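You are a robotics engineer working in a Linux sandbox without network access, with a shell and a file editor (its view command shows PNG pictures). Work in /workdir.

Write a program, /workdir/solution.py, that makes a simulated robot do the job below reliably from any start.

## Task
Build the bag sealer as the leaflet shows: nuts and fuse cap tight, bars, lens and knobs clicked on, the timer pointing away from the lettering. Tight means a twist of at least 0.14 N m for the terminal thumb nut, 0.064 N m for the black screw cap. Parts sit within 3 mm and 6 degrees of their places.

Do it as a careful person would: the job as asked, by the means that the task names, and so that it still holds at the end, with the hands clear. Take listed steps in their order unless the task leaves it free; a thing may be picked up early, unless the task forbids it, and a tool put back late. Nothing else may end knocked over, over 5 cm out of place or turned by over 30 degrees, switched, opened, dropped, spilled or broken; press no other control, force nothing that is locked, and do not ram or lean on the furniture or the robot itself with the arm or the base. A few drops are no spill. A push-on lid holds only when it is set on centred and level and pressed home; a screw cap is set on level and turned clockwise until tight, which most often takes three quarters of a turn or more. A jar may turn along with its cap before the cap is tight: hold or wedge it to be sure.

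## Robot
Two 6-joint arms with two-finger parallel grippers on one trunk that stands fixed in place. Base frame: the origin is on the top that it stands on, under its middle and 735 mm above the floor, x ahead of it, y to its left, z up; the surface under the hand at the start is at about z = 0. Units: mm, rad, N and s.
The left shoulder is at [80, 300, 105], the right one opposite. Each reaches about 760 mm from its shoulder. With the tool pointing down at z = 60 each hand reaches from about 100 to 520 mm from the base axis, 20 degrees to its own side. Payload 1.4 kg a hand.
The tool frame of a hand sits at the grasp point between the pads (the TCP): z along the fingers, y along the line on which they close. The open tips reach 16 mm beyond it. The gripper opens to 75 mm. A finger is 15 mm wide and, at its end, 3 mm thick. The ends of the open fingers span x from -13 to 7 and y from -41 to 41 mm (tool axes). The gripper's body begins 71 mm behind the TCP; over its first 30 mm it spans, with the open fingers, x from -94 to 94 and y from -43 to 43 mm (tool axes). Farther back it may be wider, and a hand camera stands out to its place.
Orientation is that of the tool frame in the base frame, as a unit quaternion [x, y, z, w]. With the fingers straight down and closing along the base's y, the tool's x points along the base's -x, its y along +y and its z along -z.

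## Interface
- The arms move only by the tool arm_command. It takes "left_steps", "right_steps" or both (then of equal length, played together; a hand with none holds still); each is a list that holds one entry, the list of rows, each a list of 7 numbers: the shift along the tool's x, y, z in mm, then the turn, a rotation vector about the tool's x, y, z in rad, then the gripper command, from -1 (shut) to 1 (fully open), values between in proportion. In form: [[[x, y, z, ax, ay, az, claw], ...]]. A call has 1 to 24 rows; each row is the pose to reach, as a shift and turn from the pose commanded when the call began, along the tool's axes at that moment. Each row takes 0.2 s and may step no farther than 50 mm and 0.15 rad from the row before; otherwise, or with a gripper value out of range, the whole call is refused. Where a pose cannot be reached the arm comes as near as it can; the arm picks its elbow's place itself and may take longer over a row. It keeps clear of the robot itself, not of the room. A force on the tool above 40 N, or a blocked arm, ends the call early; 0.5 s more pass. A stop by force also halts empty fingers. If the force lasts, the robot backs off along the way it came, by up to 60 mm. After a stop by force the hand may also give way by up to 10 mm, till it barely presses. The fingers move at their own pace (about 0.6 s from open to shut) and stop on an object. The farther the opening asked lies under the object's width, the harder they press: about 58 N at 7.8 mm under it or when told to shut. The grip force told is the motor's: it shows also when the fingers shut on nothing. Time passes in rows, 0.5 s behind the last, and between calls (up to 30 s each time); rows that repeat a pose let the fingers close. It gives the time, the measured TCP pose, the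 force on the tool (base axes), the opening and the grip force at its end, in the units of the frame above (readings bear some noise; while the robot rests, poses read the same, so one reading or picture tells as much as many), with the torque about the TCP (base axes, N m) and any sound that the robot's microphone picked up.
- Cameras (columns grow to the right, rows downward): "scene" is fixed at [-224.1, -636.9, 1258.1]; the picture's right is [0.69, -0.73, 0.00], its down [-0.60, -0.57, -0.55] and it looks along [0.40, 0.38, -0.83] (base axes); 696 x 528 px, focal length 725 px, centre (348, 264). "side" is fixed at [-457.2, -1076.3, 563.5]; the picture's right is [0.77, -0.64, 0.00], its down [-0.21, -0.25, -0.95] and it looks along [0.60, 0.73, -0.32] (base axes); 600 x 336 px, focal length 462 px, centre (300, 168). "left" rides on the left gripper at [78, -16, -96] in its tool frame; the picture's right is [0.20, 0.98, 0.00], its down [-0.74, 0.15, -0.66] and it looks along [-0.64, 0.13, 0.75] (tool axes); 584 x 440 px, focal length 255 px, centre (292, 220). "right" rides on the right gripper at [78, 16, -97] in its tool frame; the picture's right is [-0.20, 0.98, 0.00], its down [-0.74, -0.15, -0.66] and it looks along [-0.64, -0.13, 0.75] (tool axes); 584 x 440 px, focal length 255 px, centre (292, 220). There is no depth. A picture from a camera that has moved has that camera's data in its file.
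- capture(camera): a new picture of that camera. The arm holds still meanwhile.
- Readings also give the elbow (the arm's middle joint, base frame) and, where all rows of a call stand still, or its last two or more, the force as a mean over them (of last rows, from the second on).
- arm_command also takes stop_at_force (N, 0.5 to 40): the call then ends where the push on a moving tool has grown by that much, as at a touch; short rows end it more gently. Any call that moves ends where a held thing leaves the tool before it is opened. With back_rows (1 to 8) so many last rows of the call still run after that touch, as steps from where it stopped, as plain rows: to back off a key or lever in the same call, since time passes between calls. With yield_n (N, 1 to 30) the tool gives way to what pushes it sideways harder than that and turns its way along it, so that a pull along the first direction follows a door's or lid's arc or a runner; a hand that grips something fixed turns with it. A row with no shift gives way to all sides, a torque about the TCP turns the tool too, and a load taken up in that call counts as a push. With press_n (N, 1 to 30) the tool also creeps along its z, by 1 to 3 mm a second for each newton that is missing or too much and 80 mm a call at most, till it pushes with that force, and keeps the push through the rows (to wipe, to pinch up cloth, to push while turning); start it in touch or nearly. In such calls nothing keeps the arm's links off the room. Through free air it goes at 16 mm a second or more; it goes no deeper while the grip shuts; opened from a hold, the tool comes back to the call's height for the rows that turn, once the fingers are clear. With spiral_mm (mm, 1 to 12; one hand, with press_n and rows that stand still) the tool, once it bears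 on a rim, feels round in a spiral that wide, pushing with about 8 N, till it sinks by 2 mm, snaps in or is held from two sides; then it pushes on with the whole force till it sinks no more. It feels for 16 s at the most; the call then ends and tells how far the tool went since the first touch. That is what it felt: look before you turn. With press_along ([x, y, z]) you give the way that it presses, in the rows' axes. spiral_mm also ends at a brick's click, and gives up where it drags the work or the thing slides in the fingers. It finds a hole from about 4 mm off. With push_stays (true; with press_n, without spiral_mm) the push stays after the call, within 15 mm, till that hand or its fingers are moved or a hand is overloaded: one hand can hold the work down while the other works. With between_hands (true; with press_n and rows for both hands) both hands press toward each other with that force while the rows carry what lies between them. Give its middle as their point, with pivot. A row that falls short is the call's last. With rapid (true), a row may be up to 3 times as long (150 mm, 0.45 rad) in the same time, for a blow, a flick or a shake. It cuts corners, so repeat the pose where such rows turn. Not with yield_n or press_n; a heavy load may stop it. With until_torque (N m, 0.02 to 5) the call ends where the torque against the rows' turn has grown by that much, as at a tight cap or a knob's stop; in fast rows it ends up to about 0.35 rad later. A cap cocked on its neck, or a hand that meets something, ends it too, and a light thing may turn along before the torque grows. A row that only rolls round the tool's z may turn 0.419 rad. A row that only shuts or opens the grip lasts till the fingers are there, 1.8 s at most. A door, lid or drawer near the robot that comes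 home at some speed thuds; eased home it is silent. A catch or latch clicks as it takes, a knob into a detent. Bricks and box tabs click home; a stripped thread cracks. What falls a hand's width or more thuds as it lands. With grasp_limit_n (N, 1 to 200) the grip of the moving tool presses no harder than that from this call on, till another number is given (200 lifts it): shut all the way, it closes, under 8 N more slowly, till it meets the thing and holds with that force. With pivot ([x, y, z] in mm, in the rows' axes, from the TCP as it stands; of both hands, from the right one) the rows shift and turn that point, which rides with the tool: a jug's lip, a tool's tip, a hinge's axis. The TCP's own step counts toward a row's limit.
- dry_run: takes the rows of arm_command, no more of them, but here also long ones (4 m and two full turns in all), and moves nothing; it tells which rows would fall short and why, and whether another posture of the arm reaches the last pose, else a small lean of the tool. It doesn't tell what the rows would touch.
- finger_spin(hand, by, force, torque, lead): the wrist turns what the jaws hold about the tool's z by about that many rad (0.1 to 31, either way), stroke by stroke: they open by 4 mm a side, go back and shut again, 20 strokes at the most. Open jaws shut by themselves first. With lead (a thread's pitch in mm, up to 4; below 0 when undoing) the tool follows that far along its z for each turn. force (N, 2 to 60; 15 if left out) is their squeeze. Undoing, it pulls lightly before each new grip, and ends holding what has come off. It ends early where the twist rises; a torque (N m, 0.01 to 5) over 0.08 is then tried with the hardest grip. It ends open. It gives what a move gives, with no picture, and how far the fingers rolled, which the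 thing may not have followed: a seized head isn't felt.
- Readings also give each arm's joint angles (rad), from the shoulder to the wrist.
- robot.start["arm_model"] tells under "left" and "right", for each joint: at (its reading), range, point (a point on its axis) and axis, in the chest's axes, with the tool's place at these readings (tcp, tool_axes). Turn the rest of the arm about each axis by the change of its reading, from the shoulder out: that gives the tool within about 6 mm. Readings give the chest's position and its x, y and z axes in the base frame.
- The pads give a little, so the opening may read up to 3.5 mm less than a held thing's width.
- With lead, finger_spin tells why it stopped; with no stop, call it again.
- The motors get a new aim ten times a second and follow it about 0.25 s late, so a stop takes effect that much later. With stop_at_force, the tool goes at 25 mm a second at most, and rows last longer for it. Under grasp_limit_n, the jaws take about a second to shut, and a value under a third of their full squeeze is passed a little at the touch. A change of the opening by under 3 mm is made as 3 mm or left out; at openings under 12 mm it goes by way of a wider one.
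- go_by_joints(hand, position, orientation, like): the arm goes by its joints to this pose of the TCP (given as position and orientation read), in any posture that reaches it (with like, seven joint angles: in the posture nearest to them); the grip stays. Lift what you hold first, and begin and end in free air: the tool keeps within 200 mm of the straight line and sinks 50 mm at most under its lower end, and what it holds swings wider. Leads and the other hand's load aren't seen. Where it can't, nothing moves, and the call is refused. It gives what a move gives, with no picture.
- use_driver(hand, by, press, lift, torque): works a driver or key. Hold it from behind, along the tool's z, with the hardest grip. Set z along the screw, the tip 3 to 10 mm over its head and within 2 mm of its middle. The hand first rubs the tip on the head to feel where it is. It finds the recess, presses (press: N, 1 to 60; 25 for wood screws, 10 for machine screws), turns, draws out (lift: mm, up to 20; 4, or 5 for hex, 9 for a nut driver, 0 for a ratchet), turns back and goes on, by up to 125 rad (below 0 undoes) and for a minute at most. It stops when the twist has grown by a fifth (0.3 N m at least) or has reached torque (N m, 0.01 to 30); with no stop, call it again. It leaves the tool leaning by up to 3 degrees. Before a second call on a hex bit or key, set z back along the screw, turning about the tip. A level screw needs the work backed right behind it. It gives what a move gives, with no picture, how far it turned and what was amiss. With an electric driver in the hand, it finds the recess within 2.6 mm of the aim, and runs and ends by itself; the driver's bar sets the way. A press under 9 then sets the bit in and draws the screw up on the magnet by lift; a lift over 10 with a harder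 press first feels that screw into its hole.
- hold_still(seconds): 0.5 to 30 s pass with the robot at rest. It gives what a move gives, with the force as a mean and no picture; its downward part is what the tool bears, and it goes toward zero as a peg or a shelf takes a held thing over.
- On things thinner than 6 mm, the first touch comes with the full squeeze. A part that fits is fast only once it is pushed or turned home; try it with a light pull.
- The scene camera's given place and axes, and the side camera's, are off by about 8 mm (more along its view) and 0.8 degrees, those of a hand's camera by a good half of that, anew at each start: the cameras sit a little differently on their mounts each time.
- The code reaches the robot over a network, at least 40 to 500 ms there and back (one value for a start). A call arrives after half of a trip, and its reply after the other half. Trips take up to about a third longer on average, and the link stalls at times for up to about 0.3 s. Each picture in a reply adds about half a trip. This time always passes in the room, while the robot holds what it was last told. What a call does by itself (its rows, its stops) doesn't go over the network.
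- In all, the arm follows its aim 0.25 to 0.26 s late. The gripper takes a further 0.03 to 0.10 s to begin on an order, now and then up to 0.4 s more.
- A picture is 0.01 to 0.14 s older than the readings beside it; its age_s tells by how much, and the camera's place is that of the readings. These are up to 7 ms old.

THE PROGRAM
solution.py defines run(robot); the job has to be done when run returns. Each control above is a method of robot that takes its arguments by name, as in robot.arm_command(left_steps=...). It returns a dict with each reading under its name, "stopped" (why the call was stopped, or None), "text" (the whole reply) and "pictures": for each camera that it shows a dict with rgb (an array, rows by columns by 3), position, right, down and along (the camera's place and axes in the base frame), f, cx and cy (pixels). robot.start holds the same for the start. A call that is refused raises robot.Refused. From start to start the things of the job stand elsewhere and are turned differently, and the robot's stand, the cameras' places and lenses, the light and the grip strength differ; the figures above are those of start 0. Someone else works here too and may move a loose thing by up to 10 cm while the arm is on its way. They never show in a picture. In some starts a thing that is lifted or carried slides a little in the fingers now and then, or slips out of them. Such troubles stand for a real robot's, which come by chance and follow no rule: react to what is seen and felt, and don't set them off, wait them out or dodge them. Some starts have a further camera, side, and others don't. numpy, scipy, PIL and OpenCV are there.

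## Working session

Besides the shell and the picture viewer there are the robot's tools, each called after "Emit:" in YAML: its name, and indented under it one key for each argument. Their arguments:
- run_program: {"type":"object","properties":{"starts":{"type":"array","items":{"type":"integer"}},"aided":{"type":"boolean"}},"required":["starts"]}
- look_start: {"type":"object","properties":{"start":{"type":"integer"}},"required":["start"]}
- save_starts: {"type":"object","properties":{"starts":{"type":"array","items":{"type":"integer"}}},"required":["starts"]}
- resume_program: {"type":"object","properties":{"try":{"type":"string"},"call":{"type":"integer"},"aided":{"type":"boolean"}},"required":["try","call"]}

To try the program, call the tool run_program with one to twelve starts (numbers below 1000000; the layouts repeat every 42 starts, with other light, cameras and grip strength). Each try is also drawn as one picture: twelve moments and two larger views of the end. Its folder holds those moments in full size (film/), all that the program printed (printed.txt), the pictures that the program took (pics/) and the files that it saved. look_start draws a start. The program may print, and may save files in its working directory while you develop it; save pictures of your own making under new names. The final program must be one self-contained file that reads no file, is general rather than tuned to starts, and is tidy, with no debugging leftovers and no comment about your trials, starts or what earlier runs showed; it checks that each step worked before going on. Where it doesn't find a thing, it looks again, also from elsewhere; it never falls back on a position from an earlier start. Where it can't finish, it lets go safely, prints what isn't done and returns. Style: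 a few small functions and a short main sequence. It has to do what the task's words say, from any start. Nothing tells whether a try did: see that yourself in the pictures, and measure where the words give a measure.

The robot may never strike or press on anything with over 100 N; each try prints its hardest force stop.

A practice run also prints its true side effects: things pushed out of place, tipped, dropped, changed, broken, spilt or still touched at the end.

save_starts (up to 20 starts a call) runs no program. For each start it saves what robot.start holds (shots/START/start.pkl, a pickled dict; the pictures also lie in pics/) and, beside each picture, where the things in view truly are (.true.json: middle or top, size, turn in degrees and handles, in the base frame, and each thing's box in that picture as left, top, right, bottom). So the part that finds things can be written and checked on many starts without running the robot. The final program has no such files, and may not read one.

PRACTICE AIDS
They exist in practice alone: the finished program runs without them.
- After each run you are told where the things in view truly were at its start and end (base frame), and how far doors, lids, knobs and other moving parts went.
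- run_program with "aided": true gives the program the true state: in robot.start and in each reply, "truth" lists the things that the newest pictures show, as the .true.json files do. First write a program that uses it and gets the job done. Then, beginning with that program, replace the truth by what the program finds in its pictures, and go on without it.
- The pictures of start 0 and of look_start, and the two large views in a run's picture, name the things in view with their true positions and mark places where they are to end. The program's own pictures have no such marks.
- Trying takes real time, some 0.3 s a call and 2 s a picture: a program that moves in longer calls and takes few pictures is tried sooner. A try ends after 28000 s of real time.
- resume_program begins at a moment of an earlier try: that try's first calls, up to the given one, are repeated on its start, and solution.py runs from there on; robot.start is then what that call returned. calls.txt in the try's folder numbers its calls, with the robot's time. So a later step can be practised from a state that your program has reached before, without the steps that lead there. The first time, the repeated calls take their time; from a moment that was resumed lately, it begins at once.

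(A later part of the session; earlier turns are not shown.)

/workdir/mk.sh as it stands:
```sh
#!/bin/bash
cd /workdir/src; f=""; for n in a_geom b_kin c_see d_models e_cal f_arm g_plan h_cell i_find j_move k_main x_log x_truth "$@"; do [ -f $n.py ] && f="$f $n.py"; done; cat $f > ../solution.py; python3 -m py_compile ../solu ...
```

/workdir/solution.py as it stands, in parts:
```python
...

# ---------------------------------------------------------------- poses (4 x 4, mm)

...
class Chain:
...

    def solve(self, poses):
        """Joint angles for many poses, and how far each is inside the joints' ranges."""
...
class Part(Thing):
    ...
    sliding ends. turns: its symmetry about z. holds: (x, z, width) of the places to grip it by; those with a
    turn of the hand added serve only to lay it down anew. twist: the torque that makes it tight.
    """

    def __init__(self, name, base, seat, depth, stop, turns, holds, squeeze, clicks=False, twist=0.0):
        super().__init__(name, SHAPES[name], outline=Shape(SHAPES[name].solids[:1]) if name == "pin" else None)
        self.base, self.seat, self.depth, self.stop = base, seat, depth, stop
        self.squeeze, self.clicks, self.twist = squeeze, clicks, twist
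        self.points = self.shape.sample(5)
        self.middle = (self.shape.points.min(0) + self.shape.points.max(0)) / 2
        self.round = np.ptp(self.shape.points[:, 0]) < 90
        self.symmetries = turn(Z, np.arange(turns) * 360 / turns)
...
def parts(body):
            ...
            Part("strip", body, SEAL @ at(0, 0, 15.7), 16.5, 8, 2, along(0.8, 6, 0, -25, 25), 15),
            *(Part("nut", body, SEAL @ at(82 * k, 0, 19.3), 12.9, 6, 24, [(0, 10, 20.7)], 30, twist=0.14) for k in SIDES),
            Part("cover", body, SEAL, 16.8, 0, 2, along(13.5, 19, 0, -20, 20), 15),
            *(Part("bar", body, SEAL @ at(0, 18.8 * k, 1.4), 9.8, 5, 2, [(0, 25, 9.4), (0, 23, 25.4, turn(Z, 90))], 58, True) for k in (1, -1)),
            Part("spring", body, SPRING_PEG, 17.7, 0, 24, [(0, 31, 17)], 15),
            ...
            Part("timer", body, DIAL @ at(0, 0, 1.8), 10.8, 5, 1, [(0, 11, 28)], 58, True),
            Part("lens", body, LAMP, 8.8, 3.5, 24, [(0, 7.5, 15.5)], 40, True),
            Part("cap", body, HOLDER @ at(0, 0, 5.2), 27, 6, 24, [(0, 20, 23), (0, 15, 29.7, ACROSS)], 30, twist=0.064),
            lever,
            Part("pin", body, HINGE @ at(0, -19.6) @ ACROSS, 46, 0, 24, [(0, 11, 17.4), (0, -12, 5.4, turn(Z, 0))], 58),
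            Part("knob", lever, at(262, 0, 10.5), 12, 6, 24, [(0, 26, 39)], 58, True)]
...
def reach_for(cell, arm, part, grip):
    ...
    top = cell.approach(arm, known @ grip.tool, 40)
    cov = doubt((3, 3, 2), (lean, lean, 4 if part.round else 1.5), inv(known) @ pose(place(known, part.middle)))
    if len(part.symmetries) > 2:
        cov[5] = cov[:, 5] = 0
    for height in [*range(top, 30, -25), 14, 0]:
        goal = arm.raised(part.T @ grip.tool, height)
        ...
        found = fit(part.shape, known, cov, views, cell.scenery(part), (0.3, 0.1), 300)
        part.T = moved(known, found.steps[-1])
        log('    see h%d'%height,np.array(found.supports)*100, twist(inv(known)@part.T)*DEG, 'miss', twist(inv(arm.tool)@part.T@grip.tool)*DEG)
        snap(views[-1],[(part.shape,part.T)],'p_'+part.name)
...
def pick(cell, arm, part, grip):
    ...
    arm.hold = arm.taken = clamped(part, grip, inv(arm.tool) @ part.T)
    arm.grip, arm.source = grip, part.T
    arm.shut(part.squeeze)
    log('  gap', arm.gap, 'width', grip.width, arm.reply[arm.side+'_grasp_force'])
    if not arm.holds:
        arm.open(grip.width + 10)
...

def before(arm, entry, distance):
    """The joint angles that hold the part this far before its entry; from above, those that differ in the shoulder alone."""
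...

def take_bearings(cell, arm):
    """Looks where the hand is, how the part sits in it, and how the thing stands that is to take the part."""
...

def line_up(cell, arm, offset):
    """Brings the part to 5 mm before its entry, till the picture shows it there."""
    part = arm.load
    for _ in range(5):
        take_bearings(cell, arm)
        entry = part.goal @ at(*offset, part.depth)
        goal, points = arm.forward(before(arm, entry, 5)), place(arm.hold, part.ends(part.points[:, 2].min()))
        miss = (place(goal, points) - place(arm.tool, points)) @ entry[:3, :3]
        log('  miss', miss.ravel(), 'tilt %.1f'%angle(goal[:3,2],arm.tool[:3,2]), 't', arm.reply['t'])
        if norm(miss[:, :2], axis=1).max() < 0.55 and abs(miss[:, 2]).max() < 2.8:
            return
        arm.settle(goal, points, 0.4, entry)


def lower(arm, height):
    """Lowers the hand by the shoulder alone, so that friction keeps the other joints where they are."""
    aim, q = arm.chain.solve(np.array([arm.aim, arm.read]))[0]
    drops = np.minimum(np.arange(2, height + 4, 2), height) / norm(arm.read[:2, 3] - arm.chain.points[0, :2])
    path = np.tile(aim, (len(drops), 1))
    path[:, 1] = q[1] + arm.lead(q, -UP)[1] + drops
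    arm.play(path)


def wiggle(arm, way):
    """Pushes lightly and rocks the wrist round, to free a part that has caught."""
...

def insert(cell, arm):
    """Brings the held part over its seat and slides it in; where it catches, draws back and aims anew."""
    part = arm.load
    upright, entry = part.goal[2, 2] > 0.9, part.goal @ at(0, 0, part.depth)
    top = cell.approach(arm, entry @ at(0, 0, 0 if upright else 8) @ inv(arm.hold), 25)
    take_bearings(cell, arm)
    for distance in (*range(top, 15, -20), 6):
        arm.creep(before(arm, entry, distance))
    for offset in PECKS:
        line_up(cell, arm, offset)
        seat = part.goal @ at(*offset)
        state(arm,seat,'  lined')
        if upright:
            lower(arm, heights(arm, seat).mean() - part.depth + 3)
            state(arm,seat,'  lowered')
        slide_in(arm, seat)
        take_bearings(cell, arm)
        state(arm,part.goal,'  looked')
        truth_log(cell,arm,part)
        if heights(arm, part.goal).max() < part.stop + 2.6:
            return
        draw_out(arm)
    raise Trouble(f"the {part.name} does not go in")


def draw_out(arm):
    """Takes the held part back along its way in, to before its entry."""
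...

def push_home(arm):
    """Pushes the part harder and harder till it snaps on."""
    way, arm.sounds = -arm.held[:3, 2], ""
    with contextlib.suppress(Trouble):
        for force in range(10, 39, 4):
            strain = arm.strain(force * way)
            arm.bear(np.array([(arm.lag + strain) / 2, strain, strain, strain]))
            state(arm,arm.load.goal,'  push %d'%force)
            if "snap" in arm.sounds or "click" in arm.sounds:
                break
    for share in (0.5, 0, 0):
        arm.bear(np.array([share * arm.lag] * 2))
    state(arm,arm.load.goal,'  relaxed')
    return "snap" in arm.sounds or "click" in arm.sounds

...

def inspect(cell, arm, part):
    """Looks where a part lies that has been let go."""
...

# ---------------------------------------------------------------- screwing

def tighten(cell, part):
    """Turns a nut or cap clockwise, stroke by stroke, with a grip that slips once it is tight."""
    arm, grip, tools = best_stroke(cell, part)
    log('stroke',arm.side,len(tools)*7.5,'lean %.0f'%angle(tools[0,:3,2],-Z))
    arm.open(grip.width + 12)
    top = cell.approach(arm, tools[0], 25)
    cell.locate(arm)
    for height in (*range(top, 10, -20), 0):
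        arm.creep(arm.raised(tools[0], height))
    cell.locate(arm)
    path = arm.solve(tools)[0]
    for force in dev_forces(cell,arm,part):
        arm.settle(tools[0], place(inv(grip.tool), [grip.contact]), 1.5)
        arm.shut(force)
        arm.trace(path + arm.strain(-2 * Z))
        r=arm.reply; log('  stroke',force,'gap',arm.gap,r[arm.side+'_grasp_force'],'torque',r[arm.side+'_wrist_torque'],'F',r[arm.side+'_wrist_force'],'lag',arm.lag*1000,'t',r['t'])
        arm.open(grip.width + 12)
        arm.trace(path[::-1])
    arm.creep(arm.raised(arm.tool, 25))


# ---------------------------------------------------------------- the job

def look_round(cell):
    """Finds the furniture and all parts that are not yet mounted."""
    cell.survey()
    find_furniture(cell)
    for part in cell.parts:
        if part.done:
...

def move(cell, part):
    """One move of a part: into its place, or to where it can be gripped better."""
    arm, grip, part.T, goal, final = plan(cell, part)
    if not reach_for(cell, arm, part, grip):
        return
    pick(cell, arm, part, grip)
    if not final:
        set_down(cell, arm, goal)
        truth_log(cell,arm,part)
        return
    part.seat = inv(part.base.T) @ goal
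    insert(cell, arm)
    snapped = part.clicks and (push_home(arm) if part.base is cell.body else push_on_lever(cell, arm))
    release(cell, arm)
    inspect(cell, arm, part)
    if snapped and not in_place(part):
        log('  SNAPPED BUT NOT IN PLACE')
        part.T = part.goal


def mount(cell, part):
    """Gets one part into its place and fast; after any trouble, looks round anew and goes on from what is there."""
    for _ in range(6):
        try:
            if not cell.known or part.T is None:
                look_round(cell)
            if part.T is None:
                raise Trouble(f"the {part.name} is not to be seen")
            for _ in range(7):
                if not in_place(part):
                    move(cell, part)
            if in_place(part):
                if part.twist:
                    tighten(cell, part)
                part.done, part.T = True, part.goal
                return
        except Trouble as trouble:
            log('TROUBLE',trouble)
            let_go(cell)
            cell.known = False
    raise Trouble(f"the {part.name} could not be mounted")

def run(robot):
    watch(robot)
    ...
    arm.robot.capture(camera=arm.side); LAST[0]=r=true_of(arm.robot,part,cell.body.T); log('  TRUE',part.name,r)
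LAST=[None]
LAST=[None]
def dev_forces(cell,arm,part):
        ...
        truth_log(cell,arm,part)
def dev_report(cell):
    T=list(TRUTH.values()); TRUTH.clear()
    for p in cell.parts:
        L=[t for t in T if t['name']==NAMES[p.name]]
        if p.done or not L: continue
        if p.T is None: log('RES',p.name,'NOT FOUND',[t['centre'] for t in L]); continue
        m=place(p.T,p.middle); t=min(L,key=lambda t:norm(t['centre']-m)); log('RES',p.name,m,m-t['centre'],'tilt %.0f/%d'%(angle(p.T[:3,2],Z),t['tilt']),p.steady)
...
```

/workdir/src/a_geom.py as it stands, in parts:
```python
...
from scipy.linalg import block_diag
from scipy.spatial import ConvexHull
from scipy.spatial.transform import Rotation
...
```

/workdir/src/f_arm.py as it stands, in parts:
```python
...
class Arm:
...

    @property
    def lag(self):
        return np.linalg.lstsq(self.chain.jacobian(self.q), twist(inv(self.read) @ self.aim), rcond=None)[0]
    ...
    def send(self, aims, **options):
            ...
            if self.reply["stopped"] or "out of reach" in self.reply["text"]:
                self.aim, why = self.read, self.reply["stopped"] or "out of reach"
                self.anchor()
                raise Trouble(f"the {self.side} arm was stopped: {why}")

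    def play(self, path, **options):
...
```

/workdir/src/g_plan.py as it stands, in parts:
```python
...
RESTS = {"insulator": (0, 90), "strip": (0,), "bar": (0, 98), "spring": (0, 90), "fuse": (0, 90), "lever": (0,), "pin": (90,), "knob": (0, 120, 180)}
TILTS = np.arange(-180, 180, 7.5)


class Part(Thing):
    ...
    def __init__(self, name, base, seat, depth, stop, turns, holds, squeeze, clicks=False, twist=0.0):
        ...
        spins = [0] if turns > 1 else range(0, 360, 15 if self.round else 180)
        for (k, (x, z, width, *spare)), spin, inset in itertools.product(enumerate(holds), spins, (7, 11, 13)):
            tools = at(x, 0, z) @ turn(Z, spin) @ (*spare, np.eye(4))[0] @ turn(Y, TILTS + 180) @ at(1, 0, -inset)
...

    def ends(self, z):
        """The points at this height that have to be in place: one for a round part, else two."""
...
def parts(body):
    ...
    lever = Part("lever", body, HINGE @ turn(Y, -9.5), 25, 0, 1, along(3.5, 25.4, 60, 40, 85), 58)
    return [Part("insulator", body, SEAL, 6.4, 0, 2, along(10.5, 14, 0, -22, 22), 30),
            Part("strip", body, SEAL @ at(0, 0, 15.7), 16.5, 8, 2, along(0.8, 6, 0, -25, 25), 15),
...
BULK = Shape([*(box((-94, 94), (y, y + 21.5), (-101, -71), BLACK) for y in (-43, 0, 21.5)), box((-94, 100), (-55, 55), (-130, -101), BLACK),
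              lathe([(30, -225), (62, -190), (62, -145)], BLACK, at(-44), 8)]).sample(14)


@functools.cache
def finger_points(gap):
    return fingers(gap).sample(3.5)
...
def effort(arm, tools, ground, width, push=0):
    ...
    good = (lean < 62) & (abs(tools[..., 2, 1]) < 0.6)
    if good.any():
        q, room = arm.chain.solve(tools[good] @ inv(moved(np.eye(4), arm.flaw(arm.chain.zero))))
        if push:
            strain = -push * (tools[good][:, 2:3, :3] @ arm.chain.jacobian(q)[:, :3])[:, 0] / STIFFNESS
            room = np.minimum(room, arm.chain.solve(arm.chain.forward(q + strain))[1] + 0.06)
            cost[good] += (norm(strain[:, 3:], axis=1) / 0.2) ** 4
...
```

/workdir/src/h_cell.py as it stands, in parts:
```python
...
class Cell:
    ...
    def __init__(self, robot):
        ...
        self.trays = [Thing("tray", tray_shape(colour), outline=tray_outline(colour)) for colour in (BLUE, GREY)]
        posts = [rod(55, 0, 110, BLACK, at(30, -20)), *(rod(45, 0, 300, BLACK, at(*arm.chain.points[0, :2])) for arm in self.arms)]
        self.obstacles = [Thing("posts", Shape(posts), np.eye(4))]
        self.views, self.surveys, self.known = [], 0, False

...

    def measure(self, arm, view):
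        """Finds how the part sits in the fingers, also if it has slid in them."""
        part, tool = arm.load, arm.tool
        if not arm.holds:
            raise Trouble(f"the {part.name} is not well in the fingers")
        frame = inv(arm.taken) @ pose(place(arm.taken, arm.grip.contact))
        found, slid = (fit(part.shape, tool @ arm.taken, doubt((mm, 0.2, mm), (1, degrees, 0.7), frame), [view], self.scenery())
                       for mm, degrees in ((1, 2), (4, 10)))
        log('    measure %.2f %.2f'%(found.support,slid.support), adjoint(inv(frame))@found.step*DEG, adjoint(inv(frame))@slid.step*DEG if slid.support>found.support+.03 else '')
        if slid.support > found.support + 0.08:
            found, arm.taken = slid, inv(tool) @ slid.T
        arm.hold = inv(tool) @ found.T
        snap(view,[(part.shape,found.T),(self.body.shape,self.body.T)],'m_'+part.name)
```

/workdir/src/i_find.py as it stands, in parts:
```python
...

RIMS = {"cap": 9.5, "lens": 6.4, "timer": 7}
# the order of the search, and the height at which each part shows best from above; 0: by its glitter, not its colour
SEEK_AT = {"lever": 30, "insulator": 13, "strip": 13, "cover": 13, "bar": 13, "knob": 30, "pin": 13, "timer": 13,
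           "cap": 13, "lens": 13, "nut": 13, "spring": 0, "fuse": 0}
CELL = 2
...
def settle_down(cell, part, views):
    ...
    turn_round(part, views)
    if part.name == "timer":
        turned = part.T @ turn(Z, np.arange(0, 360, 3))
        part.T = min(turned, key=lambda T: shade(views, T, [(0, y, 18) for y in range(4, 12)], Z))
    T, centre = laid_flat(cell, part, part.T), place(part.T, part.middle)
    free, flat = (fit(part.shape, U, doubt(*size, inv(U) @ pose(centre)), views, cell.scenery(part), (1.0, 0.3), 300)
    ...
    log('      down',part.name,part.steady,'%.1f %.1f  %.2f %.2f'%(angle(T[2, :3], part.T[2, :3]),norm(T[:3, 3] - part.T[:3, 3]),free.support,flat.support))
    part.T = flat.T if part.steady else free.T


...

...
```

```bash
cd /workdir && cat > tmp/p1.py <<'E'
exec(open('/workdir/tmp/ed.py').read())
sub('a_geom','from scipy.spatial import ConvexHull','from scipy.spatial import ConvexHull, KDTree')
# --- arm: small shortfalls are no trouble
sub('f_arm','''                self.aim, why = self.read, self.reply["stopped"] or "out of reach"
                self.anchor()
                raise Trouble(f"the {self.side} arm was stopped: {why}")
''','''                short, self.aim, why = twist(inv(self.read) @ self.aim), self.read, self.reply["stopped"]
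                self.anchor()
                if why or norm(short[:3]) > 25 or norm(short[3:]) > 0.2:
                    raise Trouble(f"the {self.side} arm was stopped: {why or 'out of reach'}")
''')
# --- timer without pointer in its shape
sub('d_models','''"timer": [lathe([(13.95, 0), (13.95, 16.3), (13.3, 18)], CREAM), box((-0.95, 0.95), (2, 12), (17, 18.1), BLACK), hole(4, 0, CREAM)],''',
 '''"timer": [lathe([(13.95, 0), (13.95, 16.3), (13.3, 18)], CREAM), hole(4, 0, CREAM)],''')
# --- grips
sub('g_plan','''TILTS = np.arange(-180, 180, 7.5)
''','''RIMS = {"cap": 9.5, "lens": 6.4, "timer": 7}
TILTS = np.arange(-180, 180, 7.5)
TO_CAMERA = unit(np.array([78, 0, -105]))
''')
sub('i_find','''RIMS = {"cap": 9.5, "lens": 6.4, "timer": 7}
''','')
cut('g_plan','        for (k, (x, z, width, *spare)), spin','    @property\n    def goal','''        for (x, z, width, *spare), spin, inset in itertools.product(holds, spins, (7, 11, 13)):
            tools = at(x, 0, z) @ turn(Z, spin) @ (*spare, np.eye(4))[0] @ turn(Y, TILTS + 180) @ at(1, 0, -inset)
            blind = (abs(tools[:, 2, :3] @ TO_CAMERA) < 0.45) * (name in RIMS)
            costs = 0.06 * abs(x - holds[0][0]) + 0.3 * (inset > 7) + 1.2 * (inset > 11) + 1.25 * len(spare) + 8 * blind
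            self.grips += [Grip(np.array([x, 0, z]), tool, width, cost, not spare) for tool, cost in zip(tools, costs)]

''')
sub('g_plan','along(10.5, 14, 0, -22, 22), 30)','along(10.5, 14, 0, -22, 22), 45)')
sub('g_plan','''    def ends(self, z):''','''    def shun(self, failed):
        """Makes a grip that has failed, and those like it, less welcome."""
        for grip in self.grips:
            grip.cost += 2.5 * (angle(grip.tool[:3, 2], failed.tool[:3, 2]) < 10)

    def ends(self, z):''')
sub('g_plan','''@functools.cache
def finger_points''','''HAND = KDTree(np.vstack([BULK, fingers(50).sample(14)]))


@functools.cache
def finger_points''')
sub('g_plan','.sample(14)\n\n\nHAND','.sample(14)\nHAND')
sub('g_plan','''    if good.any():
        tight =''','''    if good.any():
        foot, shoulder, elbow = arm.chain.links(q[room > 0.09])[2].swapaxes(0, 1)[:3]
        own = np.stack([foot - 35 * Z, foot, *np.linspace(shoulder, elbow, 8)], 1)
        cost[good] += np.minimum(66 / HAND.query(place(inv(tools[good]), own), distance_upper_bound=110)[0].min(1), 2) ** 8
        tight =''')
# --- cell
sub('h_cell','''        posts = [rod(55, 0, 110, BLACK, at(30, -20)), *(rod(45, 0, 300, BLACK, at(*arm.chain.points[0, :2])) for arm in self.arms)]
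        self.obstacles = [Thing("posts", Shape(posts), np.eye(4))]
''','''        self.obstacles = [Thing("mast", Shape([rod(55, 0, 110, BLACK, at(30, -20))]), np.eye(4))]
''')
cut('h_cell','    def measure(',None,'''    def measure(self, arm, view):
        """Finds how the part sits in the fingers. The farther it seems to have slid in them, the better that has to show."""
        part, tool, pads = arm.load, arm.tool, pose(place(arm.taken, arm.grip.contact))
        if not arm.holds:
            raise Trouble(f"the {part.name} is not well in the fingers")

        def refit(hold, mm=1, degrees=2, across=1.0):
            cov = doubt((mm, 0.2 * across, mm), (across, degrees, 0.7 * across), inv(hold) @ pads)
            found = fit(part.shape, tool @ hold, cov, [view], self.scenery())
            return found.support, inv(tool) @ found.T

        (best, hold), taken = refit(arm.taken), arm.taken
        log('    measure %.2f'%best, twist(inv(pads)@hold@inv(taken)@pads)*DEG)
        for swing, mm, degrees in ((0, 4, 10), (-5, 1, 2), (5, 1, 2))[:1 if part.round else 3]:
            support, slid = refit(refit(pads @ turn(Y, swing) @ inv(pads) @ taken, mm, degrees, 0.1)[1])
            slide = twist(inv(pads) @ slid @ inv(taken) @ pads)
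            support -= 0.04 + 0.012 * norm(slide[:3]) + 0.2 * norm(slide[3:])
            if support > best:
                log('    SLID %.2f'%support, slide*DEG)
                best, hold, arm.taken = support, slid, slid
        arm.hold = inv(tool) @ pointed(part, tool @ hold, [view])
        snap(view,[(part.shape,arm.held),(self.body.shape,self.body.T)],'m_'+part.name)
''')
# --- pointer
sub('i_find','''    if part.name == "timer":
        turned = part.T @ turn(Z, np.arange(0, 360, 3))
        part.T = min(turned, key=lambda T: shade(views, T, [(0, y, 18) for y in range(4, 12)], Z))
''','')
sub('i_find','    part.T = flat.T if part.steady else free.T\n','    part.T = pointed(part, flat.T if part.steady else free.T, views)\n')
sub('i_find','def turn_round(','''def pointed(part, T, views):
    """The pose turned so that the timer's pointer lies along the dark line on its top. Other parts have none."""
    if part.name != "timer":
        return T
    turns, scores = T @ turn(Z, np.arange(360)), np.zeros(360)
    points = place(turns, [(x, y, 18) for x in np.arange(-4, 4.1, 0.25) for y in np.arange(3, 11.1)])
    for view in views:
        light = np.log(view.colours(view.pixels(points)[0])[..., 0] + 5).reshape(360, 33, 9)
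        line = np.clip(np.minimum(light[:, :-16], light[:, 16:]) - light[:, 8:-8], 0, None) ** 0.5
        scores += line.mean(2).max(1) * max(0, unit(view.T[:3, 3] - T[:3, 3]) @ T[:3, 2] - 0.2)
    return turns[sum(np.roll(scores, k) for k in range(-3, 4)).argmax()]


def turn_round(''')
E
python3 tmp/p1.py && ./mk.sh && cat > tmp/tm.py <<'E'
import sys; sys.path.insert(0,'/workdir')
from dev import *
import time
globals().update(load('a_geom','b_kin','c_see','d_models','e_cal','f_arm','g_plan','h_cell','i_find'))
np.set_printoptions(suppress=True,precision=1,linewidth=200)
body=Thing('body',body_shape()); P={p.name:p for p in parts(body)}
def ld(f):
    d=pickle.load(open(f,'rb')); rgb=cv2.imdecode(d['rgb'],1)[...,::-1]
    v=View(dict(rgb=rgb,f=254.9,cx=292,cy=220),np.ones(3),d['T'],[(fingers(d['gap'],.7),inv(d['mount']))]); v.rgb=rgb.astype(np.float32)
    return v,d
if __name__=='__main__':
  p=P['timer']
  for s in range(4):
    for f in sorted(glob.glob(f'runs/023_start{s}/s*_timer.pkl')):
        v,d=ld(f); T=d['items'][0][1]; t=time.time()
        F=fit(p.shape,T,doubt((2,2,2),(1,1,.01),pose(p.middle)),[v],[(body.shape,d['items'][1][1])] if len(d['items'])>1 else [])
        U=pointed(p,F.T,[v]); print(s,f[-16:],'%.2f'%F.support,F.step[:3],'yaw %.0f'%np.degrees(twist(inv(T)@U)[5]),'%.2fs'%(time.time()-t))
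E
python3 tmp/tm.py; grep -h "TRUE timer" runs/023_start?/log.txt
```

```text
0 s223_p_timer.pkl 0.58 [ 0.2 -0.1 -0.6] yaw 2 0.03s
0 s224_p_timer.pkl 0.61 [-0.1 -0.1 -0.4] yaw 3 0.02s
0 s225_p_timer.pkl 0.61 [-0.  -0.4 -0.3] yaw 1 0.03s
0 s226_m_timer.pkl 0.61 [-0.6  0.3 -0.4] yaw -0 0.03s
0 s227_m_timer.pkl 0.67 [-0.5  0.2 -0.5] yaw -0 0.04s
0 s228_m_timer.pkl 0.65 [-0.5  0.2 -0.4] yaw 1 0.04s
0 s229_m_timer.pkl 0.70 [-0.1  0.2 -0.1] yaw 1 0.04s
0 s230_r_timer.pkl 0.72 [-0.9 -0.1 -1. ] yaw -0 0.03s
1 s091_p_timer.pkl 0.53 [-3.6  0.2 -2.6] yaw -11 0.03s
1 s092_p_timer.pkl 0.51 [-1.5 -0.5 -1.7] yaw -1 0.02s
1 s093_p_timer.pkl 0.53 [-0.7 -0.1 -0.6] yaw -1 0.03s
1 s094_m_timer.pkl 0.65 [-0.7  0.3 -0.4] yaw 3 0.03s
1 s095_m_timer.pkl 0.72 [-0.6  0.1 -0.4] yaw 2 0.03s
1 s096_m_timer.pkl 0.70 [-0.6  0.1 -0.3] yaw 2 0.03s
1 s097_m_timer.pkl 0.72 [-0.7  0.1 -0.4] yaw 1 0.03s
1 s098_m_timer.pkl 0.71 [-0.5  0.1 -0.3] yaw 2 0.03s
1 s099_r_timer.pkl 0.67 [-1.  -0.2 -0.8] yaw -0 0.02s
2 s116_p_timer.pkl 0.59 [-0.1 -0.1 -0.4] yaw 1 0.03s
2 s117_p_timer.pkl 0.60 [-5.6  1.9 -4.2] yaw -7 0.03s
2 s118_p_timer.pkl 0.54 [-5.4  1.1 -3.4] yaw -10 0.03s
2 s119_m_timer.pkl 0.51 [-0.1  0.2  0. ] yaw -12 0.03s
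2 s120_m_timer.pkl 0.70 [-0.4  0.1 -0.2] yaw -13 0.04s
2 s121_m_timer.pkl 0.66 [ 0.  -0.   0.1] yaw -13 0.04s
2 s122_m_timer.pkl 0.65 [-0.2  0.1 -0.1] yaw -13 0.04s
2 s123_m_timer.pkl 0.64 [0.1 0.  0.1] yaw -13 0.04s
2 s124_m_timer.pkl 0.66 [-0.1  0.   0. ] yaw -13 0.04s
2 s125_m_timer.pkl 0.62 [-0.4  0.  -0.3] yaw -13 0.04s
2 s126_r_timer.pkl 0.71 [-0.9  0.2 -0.8] yaw -9 0.03s
3 s104_p_timer.pkl 0.56 [-4.1  0.  -3. ] yaw -8 0.03s
3 s105_p_timer.pkl 0.50 [-0.6  0.1 -0.4] yaw -10 0.04s
3 s106_p_timer.pkl 0.53 [-3.2 -1.  -4.2] yaw -10 0.04s
3 s107_m_timer.pkl 0.51 [-2.5 -0.5 -3.1] yaw -8 0.05s
3 s108_m_timer.pkl 0.66 [-1.  -0.2 -0.7] yaw -10 0.05s
3 s109_m_timer.pkl 0.67 [-1.3 -0.2 -0.9] yaw -10 0.05s
3 s110_m_timer.pkl 0.66 [-1.3 -0.2 -0.9] yaw -9 0.05s
3 s111_m_timer.pkl 0.64 [-1.3 -0.4 -1. ] yaw -9 0.05s
3 s112_m_timer.pkl 0.66 [-1.1 -0.2 -0.8] yaw -10 0.05s
3 s113_r_timer.pkl 0.61 [-0.9 -0.1 -0.8] yaw -9 0.03s
  TRUE timer (array([1.3, 0.5, 5.2]), 2, np.float64(1.0))
  TRUE timer (array([0.3, 0.7, 0.2]), 0, np.float64(0.0))
  TRUE timer (array([-0.4,  0.3,  2.2]), 2, np.float64(2.0))
  TRUE timer (array([-0.4,  0.3,  0.2]), 0, np.float64(2.0))
  TRUE timer (array([0. , 1.6, 6.2]), 2, np.float64(-10.0))
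  TRUE timer (array([-1. ,  1.5,  0.2]), 0, np.float64(-11.0))
  TRUE timer (array([1.1, 0.2, 5.2]), 2, np.float64(-10.0))
  TRUE timer (array([0.1, 0.1, 0.2]), 0, np.float64(-10.0))
```

```bash
cd /workdir && F="runs/023_start0/s227_m_timer.pkl runs/023_start0/s230_r_timer.pkl runs/023_start1/s095_m_timer.pkl runs/023_start1/s091_p_timer.pkl"; python3 sn.py $F -w 44 -s 8 -c 4; cp tmp/m.png tmp/m1.png; python3 sn.py $F -w 44 -s 8 -c 4 -p; python3 -c "
from PIL import Image
a,b=Image.open('/workdir/tmp/m1.png'),Image.open('/workdir/tmp/m.png'); print(a.size)
c=Image.new('RGB',(a.width,a.height*2)); c.paste(a,(0,0)); c.paste(b,(0,a.height)); c.thumbnail((1600,1600)); c.save('/workdir/tmp/m.png')"
```

```text
(2816, 704)
```

View /workdir/tmp/m.png

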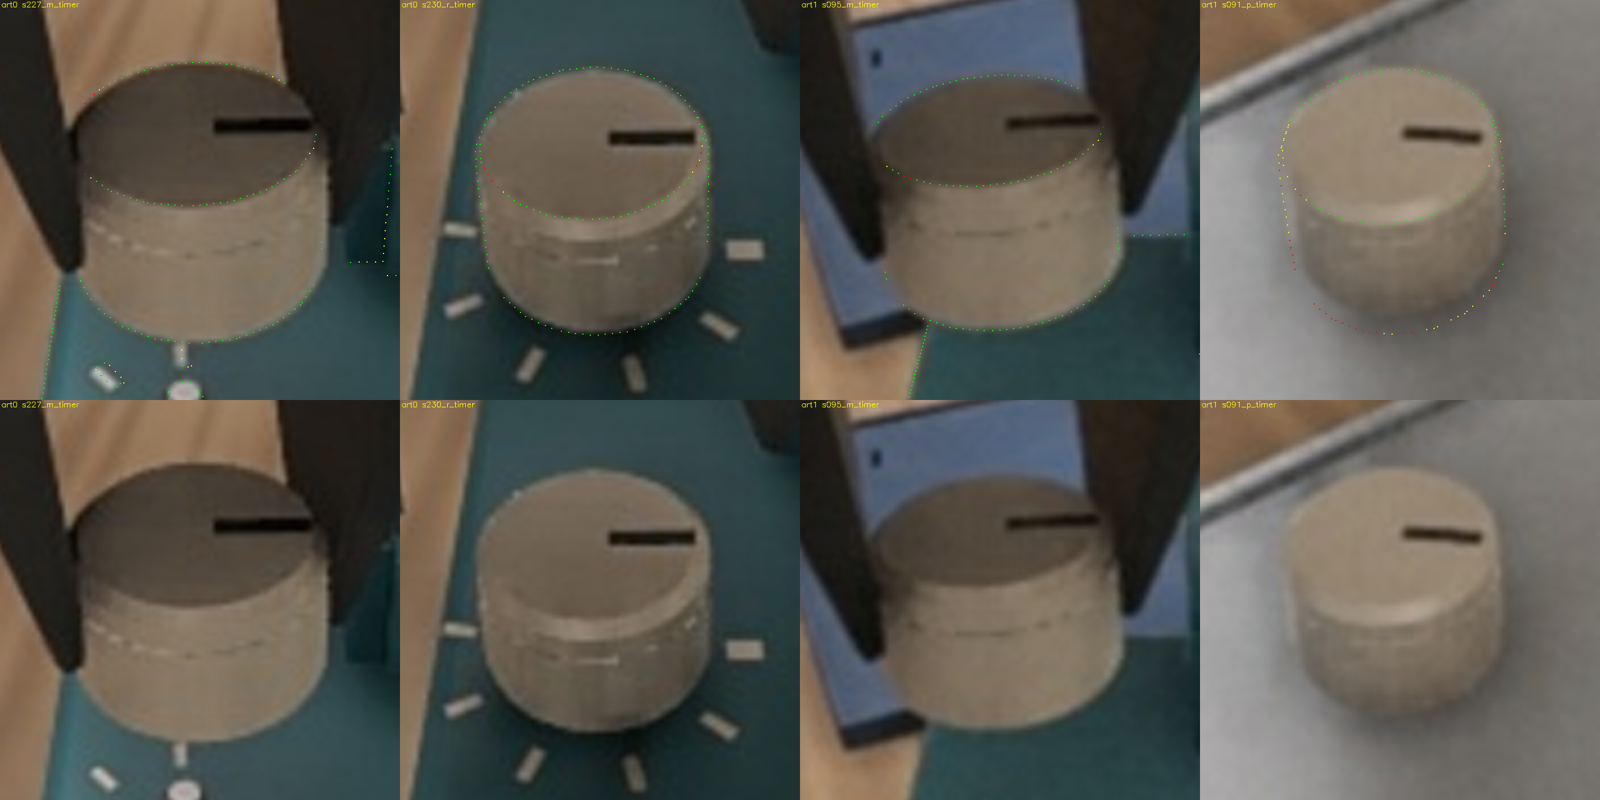

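```bash
cd /workdir && python3 - <<'E'
exec(open('/workdir/tmp/ed.py').read())
sub('d_models','[(13.95, 0), (13.95, 16.3), (13.3, 18)]','[(13.85, 0), (13.85, 16.4), (12.45, 18)]')
E
python3 tmp/tm.py | cut -c1-60 | paste - - | column -t | cut -c1-170
```

```text
bash: column: command not found
```

```bash
cd /workdir && python3 tmp/tm.py | sed 's/_timer.pkl//; s/ 0\.0[0-9]s//' | paste - - -
```

```text
0 s223_p 0.59 [ 1.3 -0.   1.2] yaw 3	0 s224_p 0.62 [ 1.4 -0.   1.3] yaw 3	0 s225_p 0.61 [ 1.3 -0.2  1.2] yaw -0
0 s226_m 0.59 [1.  0.3 1.1] yaw 0	0 s227_m 0.70 [1.  0.2 1.1] yaw -1	0 s228_m 0.67 [0.9 0.3 1. ] yaw -0
0 s229_m 0.72 [1.5 0.3 1.5] yaw -0	0 s230_r 0.79 [0.4 0.  0.6] yaw 1	1 s091_p 0.62 [-4.4 -0.1 -2.5] yaw -11
1 s092_p 0.55 [-0.1 -0.  -0.4] yaw -0	1 s093_p 0.52 [0.2 0.1 0.1] yaw -1	1 s094_m 0.65 [0.9 0.5 0.9] yaw 4
1 s095_m 0.76 [1.2 0.3 1. ] yaw 2	1 s096_m 0.73 [1.  0.3 0.9] yaw 1	1 s097_m 0.76 [1.1 0.3 0.9] yaw 1
1 s098_m 0.75 [1.1 0.3 0.9] yaw 1	1 s099_r 0.75 [0.8 0.1 0.8] yaw -1	2 s116_p 0.65 [ 1.1 -0.4  1.4] yaw 0
2 s117_p 0.63 [-3.8  1.3 -2.2] yaw -9	2 s118_p 0.58 [-3.   0.5 -1.2] yaw -11	2 s119_m 0.57 [ 1.2 -0.2  1.2] yaw -11
2 s120_m 0.77 [ 1.3 -0.2  1.2] yaw -14	2 s121_m 0.73 [ 1.4 -0.3  1.4] yaw -12	2 s122_m 0.69 [ 1.3 -0.2  1.2] yaw -13
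2 s123_m 0.71 [ 1.8 -0.4  1.6] yaw -13	2 s124_m 0.72 [ 1.5 -0.3  1.4] yaw -13	2 s125_m 0.67 [ 1.1 -0.2  1. ] yaw -12
2 s126_r 0.78 [0.3 0.  0.6] yaw -8	3 s104_p 0.60 [-2.9 -0.  -1.5] yaw -9	3 s105_p 0.59 [-2.5 -0.2 -1. ] yaw -11
3 s106_p 0.55 [-3.  -0.9 -3.6] yaw -9	3 s107_m 0.50 [-1.7 -0.4 -2.1] yaw -8	3 s108_m 0.72 [0.5 0.  0.7] yaw -9
3 s109_m 0.71 [ 0.1 -0.   0.3] yaw -10	3 s110_m 0.68 [ 0.1 -0.1  0.3] yaw -9	3 s111_m 0.68 [-0.2 -0.1  0.1] yaw -9
3 s112_m 0.74 [0.3 0.2 0.5] yaw -10	3 s113_r 0.73 [0.3 0.2 0.6] yaw -9	
```

```bash
cd /workdir && for s in 0 1 2 3; do grep -E "^==|stroke" runs/023_start$s/log.txt | awk '/^==/{p=$2; next} /^stroke/{printf "\n%s %s %s lean %s: ",p,$2,$3,$5; next} {t=$9; gsub(/[\],]/,"",t); printf "%s:%s ",$2,t}' ; done | sed 's/0\././g'; echo; grep -E "stroke" runs/023_start1/log.txt | sed -n '12,17p' | cut -c1-170
```

```text
nut right 18.0 lean 8: 30:.11 30:.12 30:.11 30:.08 30:.08 30:.08 30:.09 30:.08 30:.09 30:.05 30:.09 30:.08 30:.17 30:.15 30:.18 45:.37 58:.4 
nut right 18.0 lean 8: 30:.06 30:.1 30:.11 30:.09 30:.06 30:.11 30:.11 30:.08 30:.1 30:.08 30:.09 30:.08 30:.33 30:.33 30:.36 45:.27 58:.46 
nut left 18.0 lean 8: 30:.07 30:.05 30:.1 30:.1 30:.09 30:.06 30:.08 30:.06 30:.08 30:.1 30:.06 30:.08 30:.34 30:.28 30:.26 45:.38 58:.38 
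nut right 18.0 lean 0: 30:.1 30:.09 30:.06 30:.07 30:.07 30:.07 30:.06 30:.05 30:.05 30:.11 30:.1 30:.04 30:.2 30:.26 30:.28 45:.28 58:.26 
cap left 18.0 lean 0: 15:.05 15:.06 15:.04 15:.08 15:.13 15:.14 15:.14 30:.26 58:.51 
nut right 18.0 lean 7: 30:.11 30:.1 30:.09 30:.08 30:.09 30:.07 30:.1 30:.08 30:.08 30:.05 30:.1 30:.07 30:.26 30:.19 30:.18 45:.31 58:.41 
nut right 18.0 lean 7: 30:.1 30:.06 30:.07 30:.06 30:.03 30:.12 30:.07 30:.1 30:.09 30:.05 30:.08 30:.12 30:.14 30:.18 30:.18 45:.44 58:.44 
nut left 18.0 lean 8: 30:.11 30:.08 30:.07 30:.09 30:.06 30:.08 30:.04 30:.08 30:.06 30:.06 30:.07 30:.08 30:.32 30:.3 30:.26 45:.11 58:.44 
nut right 18.0 lean 7: 30:.08 30:.1 30:.12 30:.09 30:.15 30:.11 30:.07 30:.11 30:.07 30:.07 30:.07 30:.07 30:.27 30:.29 
nut right 18.0 lean 15: 30:.24 30:.24 30:.18 30:.23 30:.31 30:.32 45:.3 58:.38 
  stroke 30 gap 19.9 29.0 torque [-0.11, -0.26, 0.06] F [1.7, -1.8, 1.3] lag [  5.5  -6.8   5.7  24.4 -25.5 -43.1] t 435.8
  stroke 30 gap 19.9 29.0 torque [-0.09, -0.22, 0.08] F [3.1, -0.4, 2.1] lag [  6.7  -5.8  15.1  14.3 -23.4 -42. ] t 453.6
  stroke 30 gap 19.9 28.1 torque [0.02, -0.1, 0.34] F [1.2, -1.8, 1.7] lag [  4.8  -8.5   8.1  31.7 -13.4 -66.3] t 466.8
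  stroke 30 gap 19.9 28.8 torque [0.0, -0.13, 0.28] F [2.2, -3.6, 2.9] lag [  4.7  -9.2   7.7  32.3 -13.1 -60.8] t 480.1
  stroke 30 gap 19.9 27.2 torque [0.01, -0.11, 0.26] F [2.1, -3.5, 1.4] lag [  4.3 -10.9   8.   31.5 -14.9 -61. ] t 493.1
  stroke 45 gap 19.9 49.6 torque [0.02, -0.21, 0.38] F [1.8, -2.7, 3.9] lag [  5.4  -4.1  12.2  29.8 -17.  -78.7] t 512.2
```

```bash
cd /workdir && cat > tmp/p2.py <<'E'
exec(open('/workdir/tmp/ed.py').read())
sub('i_find','def pointed(part, T, views):','def pointed(part, T, views, span=180):')
sub('i_find','''    turns, scores = T @ turn(Z, np.arange(360)), np.zeros(360)
''','''    turns, scores = T @ turn(Z, np.arange(-span, span)), np.zeros(2 * span)
''')
sub('i_find','.reshape(360, 33, 9)','.reshape(-1, 33, 9)')
sub('h_cell','pointed(part, tool @ hold, [view])','pointed(part, tool @ hold, [view], 25)')
# reach_for
sub('j_move','''    cov = doubt((3, 3, 2), (lean, lean, 4 if part.round else 1.5), inv(known) @ pose(place(known, part.middle)))
    if len(part.symmetries) > 2:
        cov[5] = cov[:, 5] = 0
''','''    cov = doubt((3, 3, 2), (lean, lean, 4 if part.round else 1.5), inv(known) @ pose(place(known, part.middle)))
    if part.round:
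        cov[5] = cov[:, 5] = 0
''')
sub('j_move','        part.T = moved(known, found.steps[-1])\n','        part.T = pointed(part, moved(known, found.steps[-1]), views[-1:], 30)\n')
sub('j_move','''    arm.grip, arm.source = grip, part.T
''','''    arm.grip, arm.source = grip, part.T
    if norm(place(arm.hold, grip.contact) - place(inv(grip.tool), grip.contact)) > 6:
        raise Trouble(f"the fingers did not get round the {part.name}")
''')
cut('j_move','def before(','def take_bearings','''def way_in(arm, entry):
    """The turn, for each mm, of the one joint that moves the part's tip most nearly along its way in; and a frame with z along that move."""
    _, axes, points = arm.chain.links(arm.joints(entry @ inv(arm.hold)))
    moves = np.cross(axes, place(entry, arm.load.tip * Z) - points) @ entry[:3, :3]
    k = 1 if entry[2, 2] > 0.9 else abs(unit(moves)[:5, 2]).argmax()
    return np.eye(6)[k] / moves[k, 2], entry @ pose(turn=np.cross(Z, unit(moves[k] / moves[k, 2])))


def before(arm, entry, distance):
    """The joint angles that hold the part this far before its entry: the last 8 mm on the arc of one joint, the rest above."""
    q = arm.joints(entry @ inv(arm.hold)) + min(distance, 8) * way_in(arm, entry)[0]
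    return arm.raised(arm.forward(q), max(distance - 8, 0))


''')
cut('j_move','def line_up(','def wiggle','''def line_up(cell, arm, offset):
    """Brings the part to 5 mm before its entry, till the picture shows it there."""
    part = arm.load
    for _ in range(5):
        take_bearings(cell, arm)
        entry = part.goal @ at(*offset, part.depth)
        goal, points, frame = arm.forward(before(arm, entry, 5)), place(arm.hold, part.ends(part.tip)), way_in(arm, entry)[1]
        miss = (place(goal, points) - place(arm.tool, points)) @ frame[:3, :3]
        log('  miss', miss.ravel(), 'tilt %.1f'%angle(goal[:3,2],arm.tool[:3,2]), 't', arm.reply['t'])
        if norm(miss[:, :2], axis=1).max() < 0.55 and abs(miss[:, 2]).max() < 2.8:
            return
        arm.settle(goal, points, 0.4, frame)


def enter(arm, seat):
    """Moves the part 3 mm past its entry by one joint alone, so that friction keeps the other joints where they are."""
    rate, length = -way_in(arm, seat @ at(0, 0, arm.load.depth))[0], heights(arm, seat).mean() - arm.load.depth + 3
    aim, q = arm.chain.solve(np.array([arm.aim, arm.read]))[0]
    steps = np.outer(np.minimum(np.arange(2, max(length, 0) + 4, 2), length), rate)
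    arm.play(np.where(rate != 0, q + arm.lead(q, np.sign(rate)) + steps, aim))


''')
cut('j_move','def insert(','def draw_out','''def insert(cell, arm):
    """Brings the held part before its seat, slides it in and pushes it home; where it catches, draws back and aims anew."""
    part, entry = arm.load, arm.load.goal @ at(0, 0, arm.load.depth)
    top = cell.approach(arm, arm.forward(before(arm, entry, 8)), 20)
    take_bearings(cell, arm)
    for distance in (*range(top + 8, 15, -20), 6):
        arm.creep(before(arm, entry, distance))
    for offset in PECKS:
        line_up(cell, arm, offset)
        seat, arm.sounds = part.goal @ at(*offset), ""
        state(arm,seat,'  lined')
        enter(arm, seat)
        state(arm,seat,'  entered')
        slide_in(arm, seat)
        take_bearings(cell, arm)
        state(arm,part.goal,'  looked')
        truth_log(cell,arm,part)
        if arm.clicked or heights(arm, part.goal).max() < part.stop + 2.6:
            push_home(arm)
            if arm.clicked or not part.clicks:
                return
        draw_out(arm)
    raise Trouble(f"the {part.name} does not go in")


''')
cut('j_move','def push_home(','def inspect','''def push_home(arm):
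    """Pushes the part harder and harder, till it clicks or with the most that it needs."""
    way, pushed = -arm.held[:3, 2], False
    with contextlib.suppress(Trouble):
        for force in itertools.takewhile(lambda _: not arm.clicked, range(10, arm.load.push + 1, 4)):
            strain, pushed = arm.strain(force * way), True
            arm.bear(np.array([(arm.lag + strain) / 2, strain, strain, strain]))
            state(arm,arm.load.goal,'  push %d'%force)
    for share in (0.5, 0, 0) * pushed:
        arm.bear(np.array([share * arm.lag] * 2))
    state(arm,arm.load.goal,'  relaxed')


''')
cut('j_move','def inspect(','# ------','''def inspect(cell, arm, part, height):
    """Looks where a part lies that has been let go and should be this high over its seat."""
    view, frame = cell.locate(arm), pose(part.middle)
    exact, loose = (fit(part.shape, T, doubt(mm, degrees, frame), [view], cell.scenery(part), count=500)
                    for T, mm, degrees in ((part.goal @ at(0, 0, height), (0.7, 0.7, 0.4), 1), (part.T, (2.5, 2.5, 2), 3)))
    part.T = loose.T if loose.support > exact.support + 0.06 else exact.T
    log('  inspect %.2f %.2f'%(exact.support,loose.support),twist(inv(part.goal)@exact.T)*DEG,twist(inv(part.goal)@loose.T)*DEG)
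    snap(view,[(part.shape,part.T)],'r_'+part.name)
    truth_log(cell,arm,part)
    if max(exact.support, loose.support) < 0.6 * part.sure:
        raise Trouble(f"the {part.name} is not where it was let go")


def in_place(part, height):
    """Whether a part is seen to lie at its seat, or no more than this high over it."""
    ends = part.ends(part.middle[2])
    for T in inv(part.goal) @ part.T @ part.symmetries:
        miss = place(T, ends) - ends
        if T[2, 2] > 0.99 and norm(miss[:, :2], axis=1).max() < 2.4 and miss[:, 2].mean() < height + 2.4:
            return True
    return False


''')
cut('j_move','def tighten(',None,'''def tighten(cell, part):
    """Turns a nut or cap clockwise, stroke by stroke, till the twist has twice been more than it needs; the grip slips then."""
    arm, grip, tools = best_stroke(cell, part)
    log('stroke',arm.side,len(tools)*7.5,'lean %.0f'%angle(tools[0,:3,2],-Z))
    arm.open(grip.width + 12)
    top = cell.approach(arm, tools[0], 25)
    cell.locate(arm)
    for height in (*range(top, 10, -20), 0):
        arm.creep(arm.raised(tools[0], height))
    cell.locate(arm)
    path, tight, arm.grip = arm.solve(tools)[0], 0, grip
    for _ in range(11 * 48 // len(tools)):
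        arm.settle(tools[0], place(inv(grip.tool), [grip.contact]), 1.5)
        arm.shut(part.squeeze)
        if not arm.holds:
            raise Trouble(f"the fingers did not shut on the {part.name} alone")
        arm.trace(path + arm.strain(-2 * Z))
        tight += arm.reply[arm.side + "_wrist_torque"][2] > part.twist + IDLE_TWIST
        r=arm.reply; log('  stroke',part.squeeze,'gap',arm.gap,r[arm.side+'_grasp_force'],'torque',r[arm.side+'_wrist_torque'],'F',r[arm.side+'_wrist_force'],'lag',arm.lag*1000,'t',r['t'])
        arm.open(grip.width + 12)
        if tight == 2:
            break
        arm.trace(path[::-1])
    arm.creep(arm.raised(arm.tool, 25))
    inspect(cell, arm, part, 0)
    if tight < 2 or not in_place(part, 0):
        raise Trouble(f"the {part.name} does not come tight")
''')
sub('j_move','# ---------------------------------------------------------------- screwing\n','''# ---------------------------------------------------------------- screwing

IDLE_TWIST = 0.11  # N m that the joints' friction may add to the reading

''')
sub('f_arm','''    def solve(self, poses):''','''    @property
    def clicked(self):
        return "snap" in self.sounds or "click" in self.sounds

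    def solve(self, poses):''')
sub('g_plan','squeeze, clicks=False, twist=0.0):','squeeze, push=0, twist=0.0):')
sub('g_plan','        self.squeeze, self.clicks, self.twist = squeeze, clicks, twist\n','        self.squeeze, self.push, self.clicks, self.twist = squeeze, push, push > 20, twist\n')
sub('g_plan','        self.round = ','        self.tip, self.loose = self.shape.points[:, 2].min(), stop * bool(twist)\n        self.round = ')
sub('g_plan','58, True)','58, 38)',9)
sub('g_plan','40, True)','40, 38)')
sub('g_plan','[(0, 10, 20.7)], 30, twist','[(0, 10, 20.7)], 50, twist')
sub('g_plan','ACROSS)], 30, twist','ACROSS)], 35, twist')
sub('g_plan','ACROSS, 46, 0, 24, [(0, 11, 17.4), (0, -12, 5.4, turn(Z, 0))], 58)','ACROSS, 45.3, 0, 24, [(0, 11, 17.4), (0, -12, 5.4, turn(Z, 0))], 58, 10)')
sub('g_plan','turn of the hand added serve only to lay it down anew. twist: the torque that makes it tight.','turn of the hand added serve only to lay it down anew. push: the most force that it takes to get it home.\n    twist: the torque that makes it tight.')
cut('k_main','def move(','def run(','''def move(cell, part):
    """One move of a part: into its place, or to where it can be gripped better."""
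    arm, grip, part.T, goal, final = plan(cell, part)
    part.shun(grip)
    if not reach_for(cell, arm, part, grip):
        return
    pick(cell, arm, part, grip)
    if not final:
        set_down(cell, arm, goal)
        truth_log(cell,arm,part)
        return
    part.seat = inv(part.base.T) @ goal
    insert(cell, arm)
    part.done = part.clicks
    release(cell, arm)
    truth_log(cell,arm,part)
    if not part.clicks:
        inspect(cell, arm, part, part.loose)


def advance(cell, part):
    """Takes a part one step nearer to being mounted."""
    if part.T is None:
        raise Trouble(f"the {part.name} is not to be seen")
    if part.clicks or not in_place(part, part.loose):
        return move(cell, part)
    if part.twist:
        tighten(cell, part)
    part.done = True


def mount(cell, part):
    """Gets one part into its place and fast; after any trouble, looks round anew and goes on from what is there."""
    for _ in range(12):
        try:
            if not cell.known or part.T is None:
                look_round(cell)
            if not part.done:
                advance(cell, part)
        except Trouble as trouble:
            log('TROUBLE',trouble)
            let_go(cell)
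            cell.known = False
        if part.done:
            part.T = part.goal
            return
    raise Trouble(f"the {part.name} could not be mounted")


''')
sub('k_main','            if not part.done:\n                advance(cell, part)\n','            advance(cell, part)\n')
cut('x_truth','LAST=[None]\ndef dev_forces','def dev_report','')
sub('x_truth','''    T=list(TRUTH.values()); TRUTH.clear()
''','''    T=list(TRUTH.values()); TRUTH.clear()
    pickle.dump(dict(views=[(cv2.imencode('.jpg',np.clip(v.rgb*.8,0,255).astype(np.uint8)[...,::-1],[1,96,cv2.IMWRITE_JPEG_SAMPLING_FACTOR,cv2.IMWRITE_JPEG_SAMPLING_FACTOR_444])[1],v.T,v.arm.mount,v.arm.side) for v in cell.views],
        body=cell.body.T,trays=[t.T for t in cell.trays],leaflet=cell.obstacles[-1].T,rest=cell.rest.T,parts=[(p.done,p.T) for p in cell.parts],truth=T,
        arms=[(a.flaws,a.mount) for a in cell.arms]),open('survey%d.pkl'%cell.surveys,'wb'))
''')
E
python3 tmp/p2.py && ./mk.sh && python3 -m pyflakes solution.py 2>/dev/null | head
cat tmp/det2.py | head -40
```

```text
exec(open('/workdir/tmp/cells.py').read())
for s in map(int,sys.argv[1:]):
    c,V=cell_of(s); t1=time.time(); print('START',s); seek(c,c.parts,c.views); print('TIME',s,time.time()-t1); report(c,truth_of(s))
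    for p in c.parts:
        if p.name in RIMS and p.T is not None:
            W=[v for v in V if v.tag==NAMES[p.name]]; F=fit(p.shape,p.T,doubt(2,2,pose(p.middle)),W,c.scenery(p),(1,.3)); p.T=F.T; print('CLOSE',turn_round(p,W),np.array(F.supports))
```

```bash
cd /workdir && python3 - <<'E'
import re
s=open('solution.py').read()
import ast,builtins
t=ast.parse(s)
defined=set(dir(builtins))
for n in ast.walk(t):
    if isinstance(n,(ast.FunctionDef,ast.ClassDef)): defined.add(n.name)
    elif isinstance(n,ast.Name) and isinstance(n.ctx,ast.Store): defined.add(n.id)
    elif isinstance(n,ast.arg): defined.add(n.arg)
    elif isinstance(n,ast.alias): defined.add((n.asname or n.name).split('.')[0])
    elif isinstance(n,ast.ExceptHandler) and n.name: defined.add(n.name)
print({n.id for n in ast.walk(t) if isinstance(n,ast.Name) and n.id not in defined})
E
```

```text
set()
```

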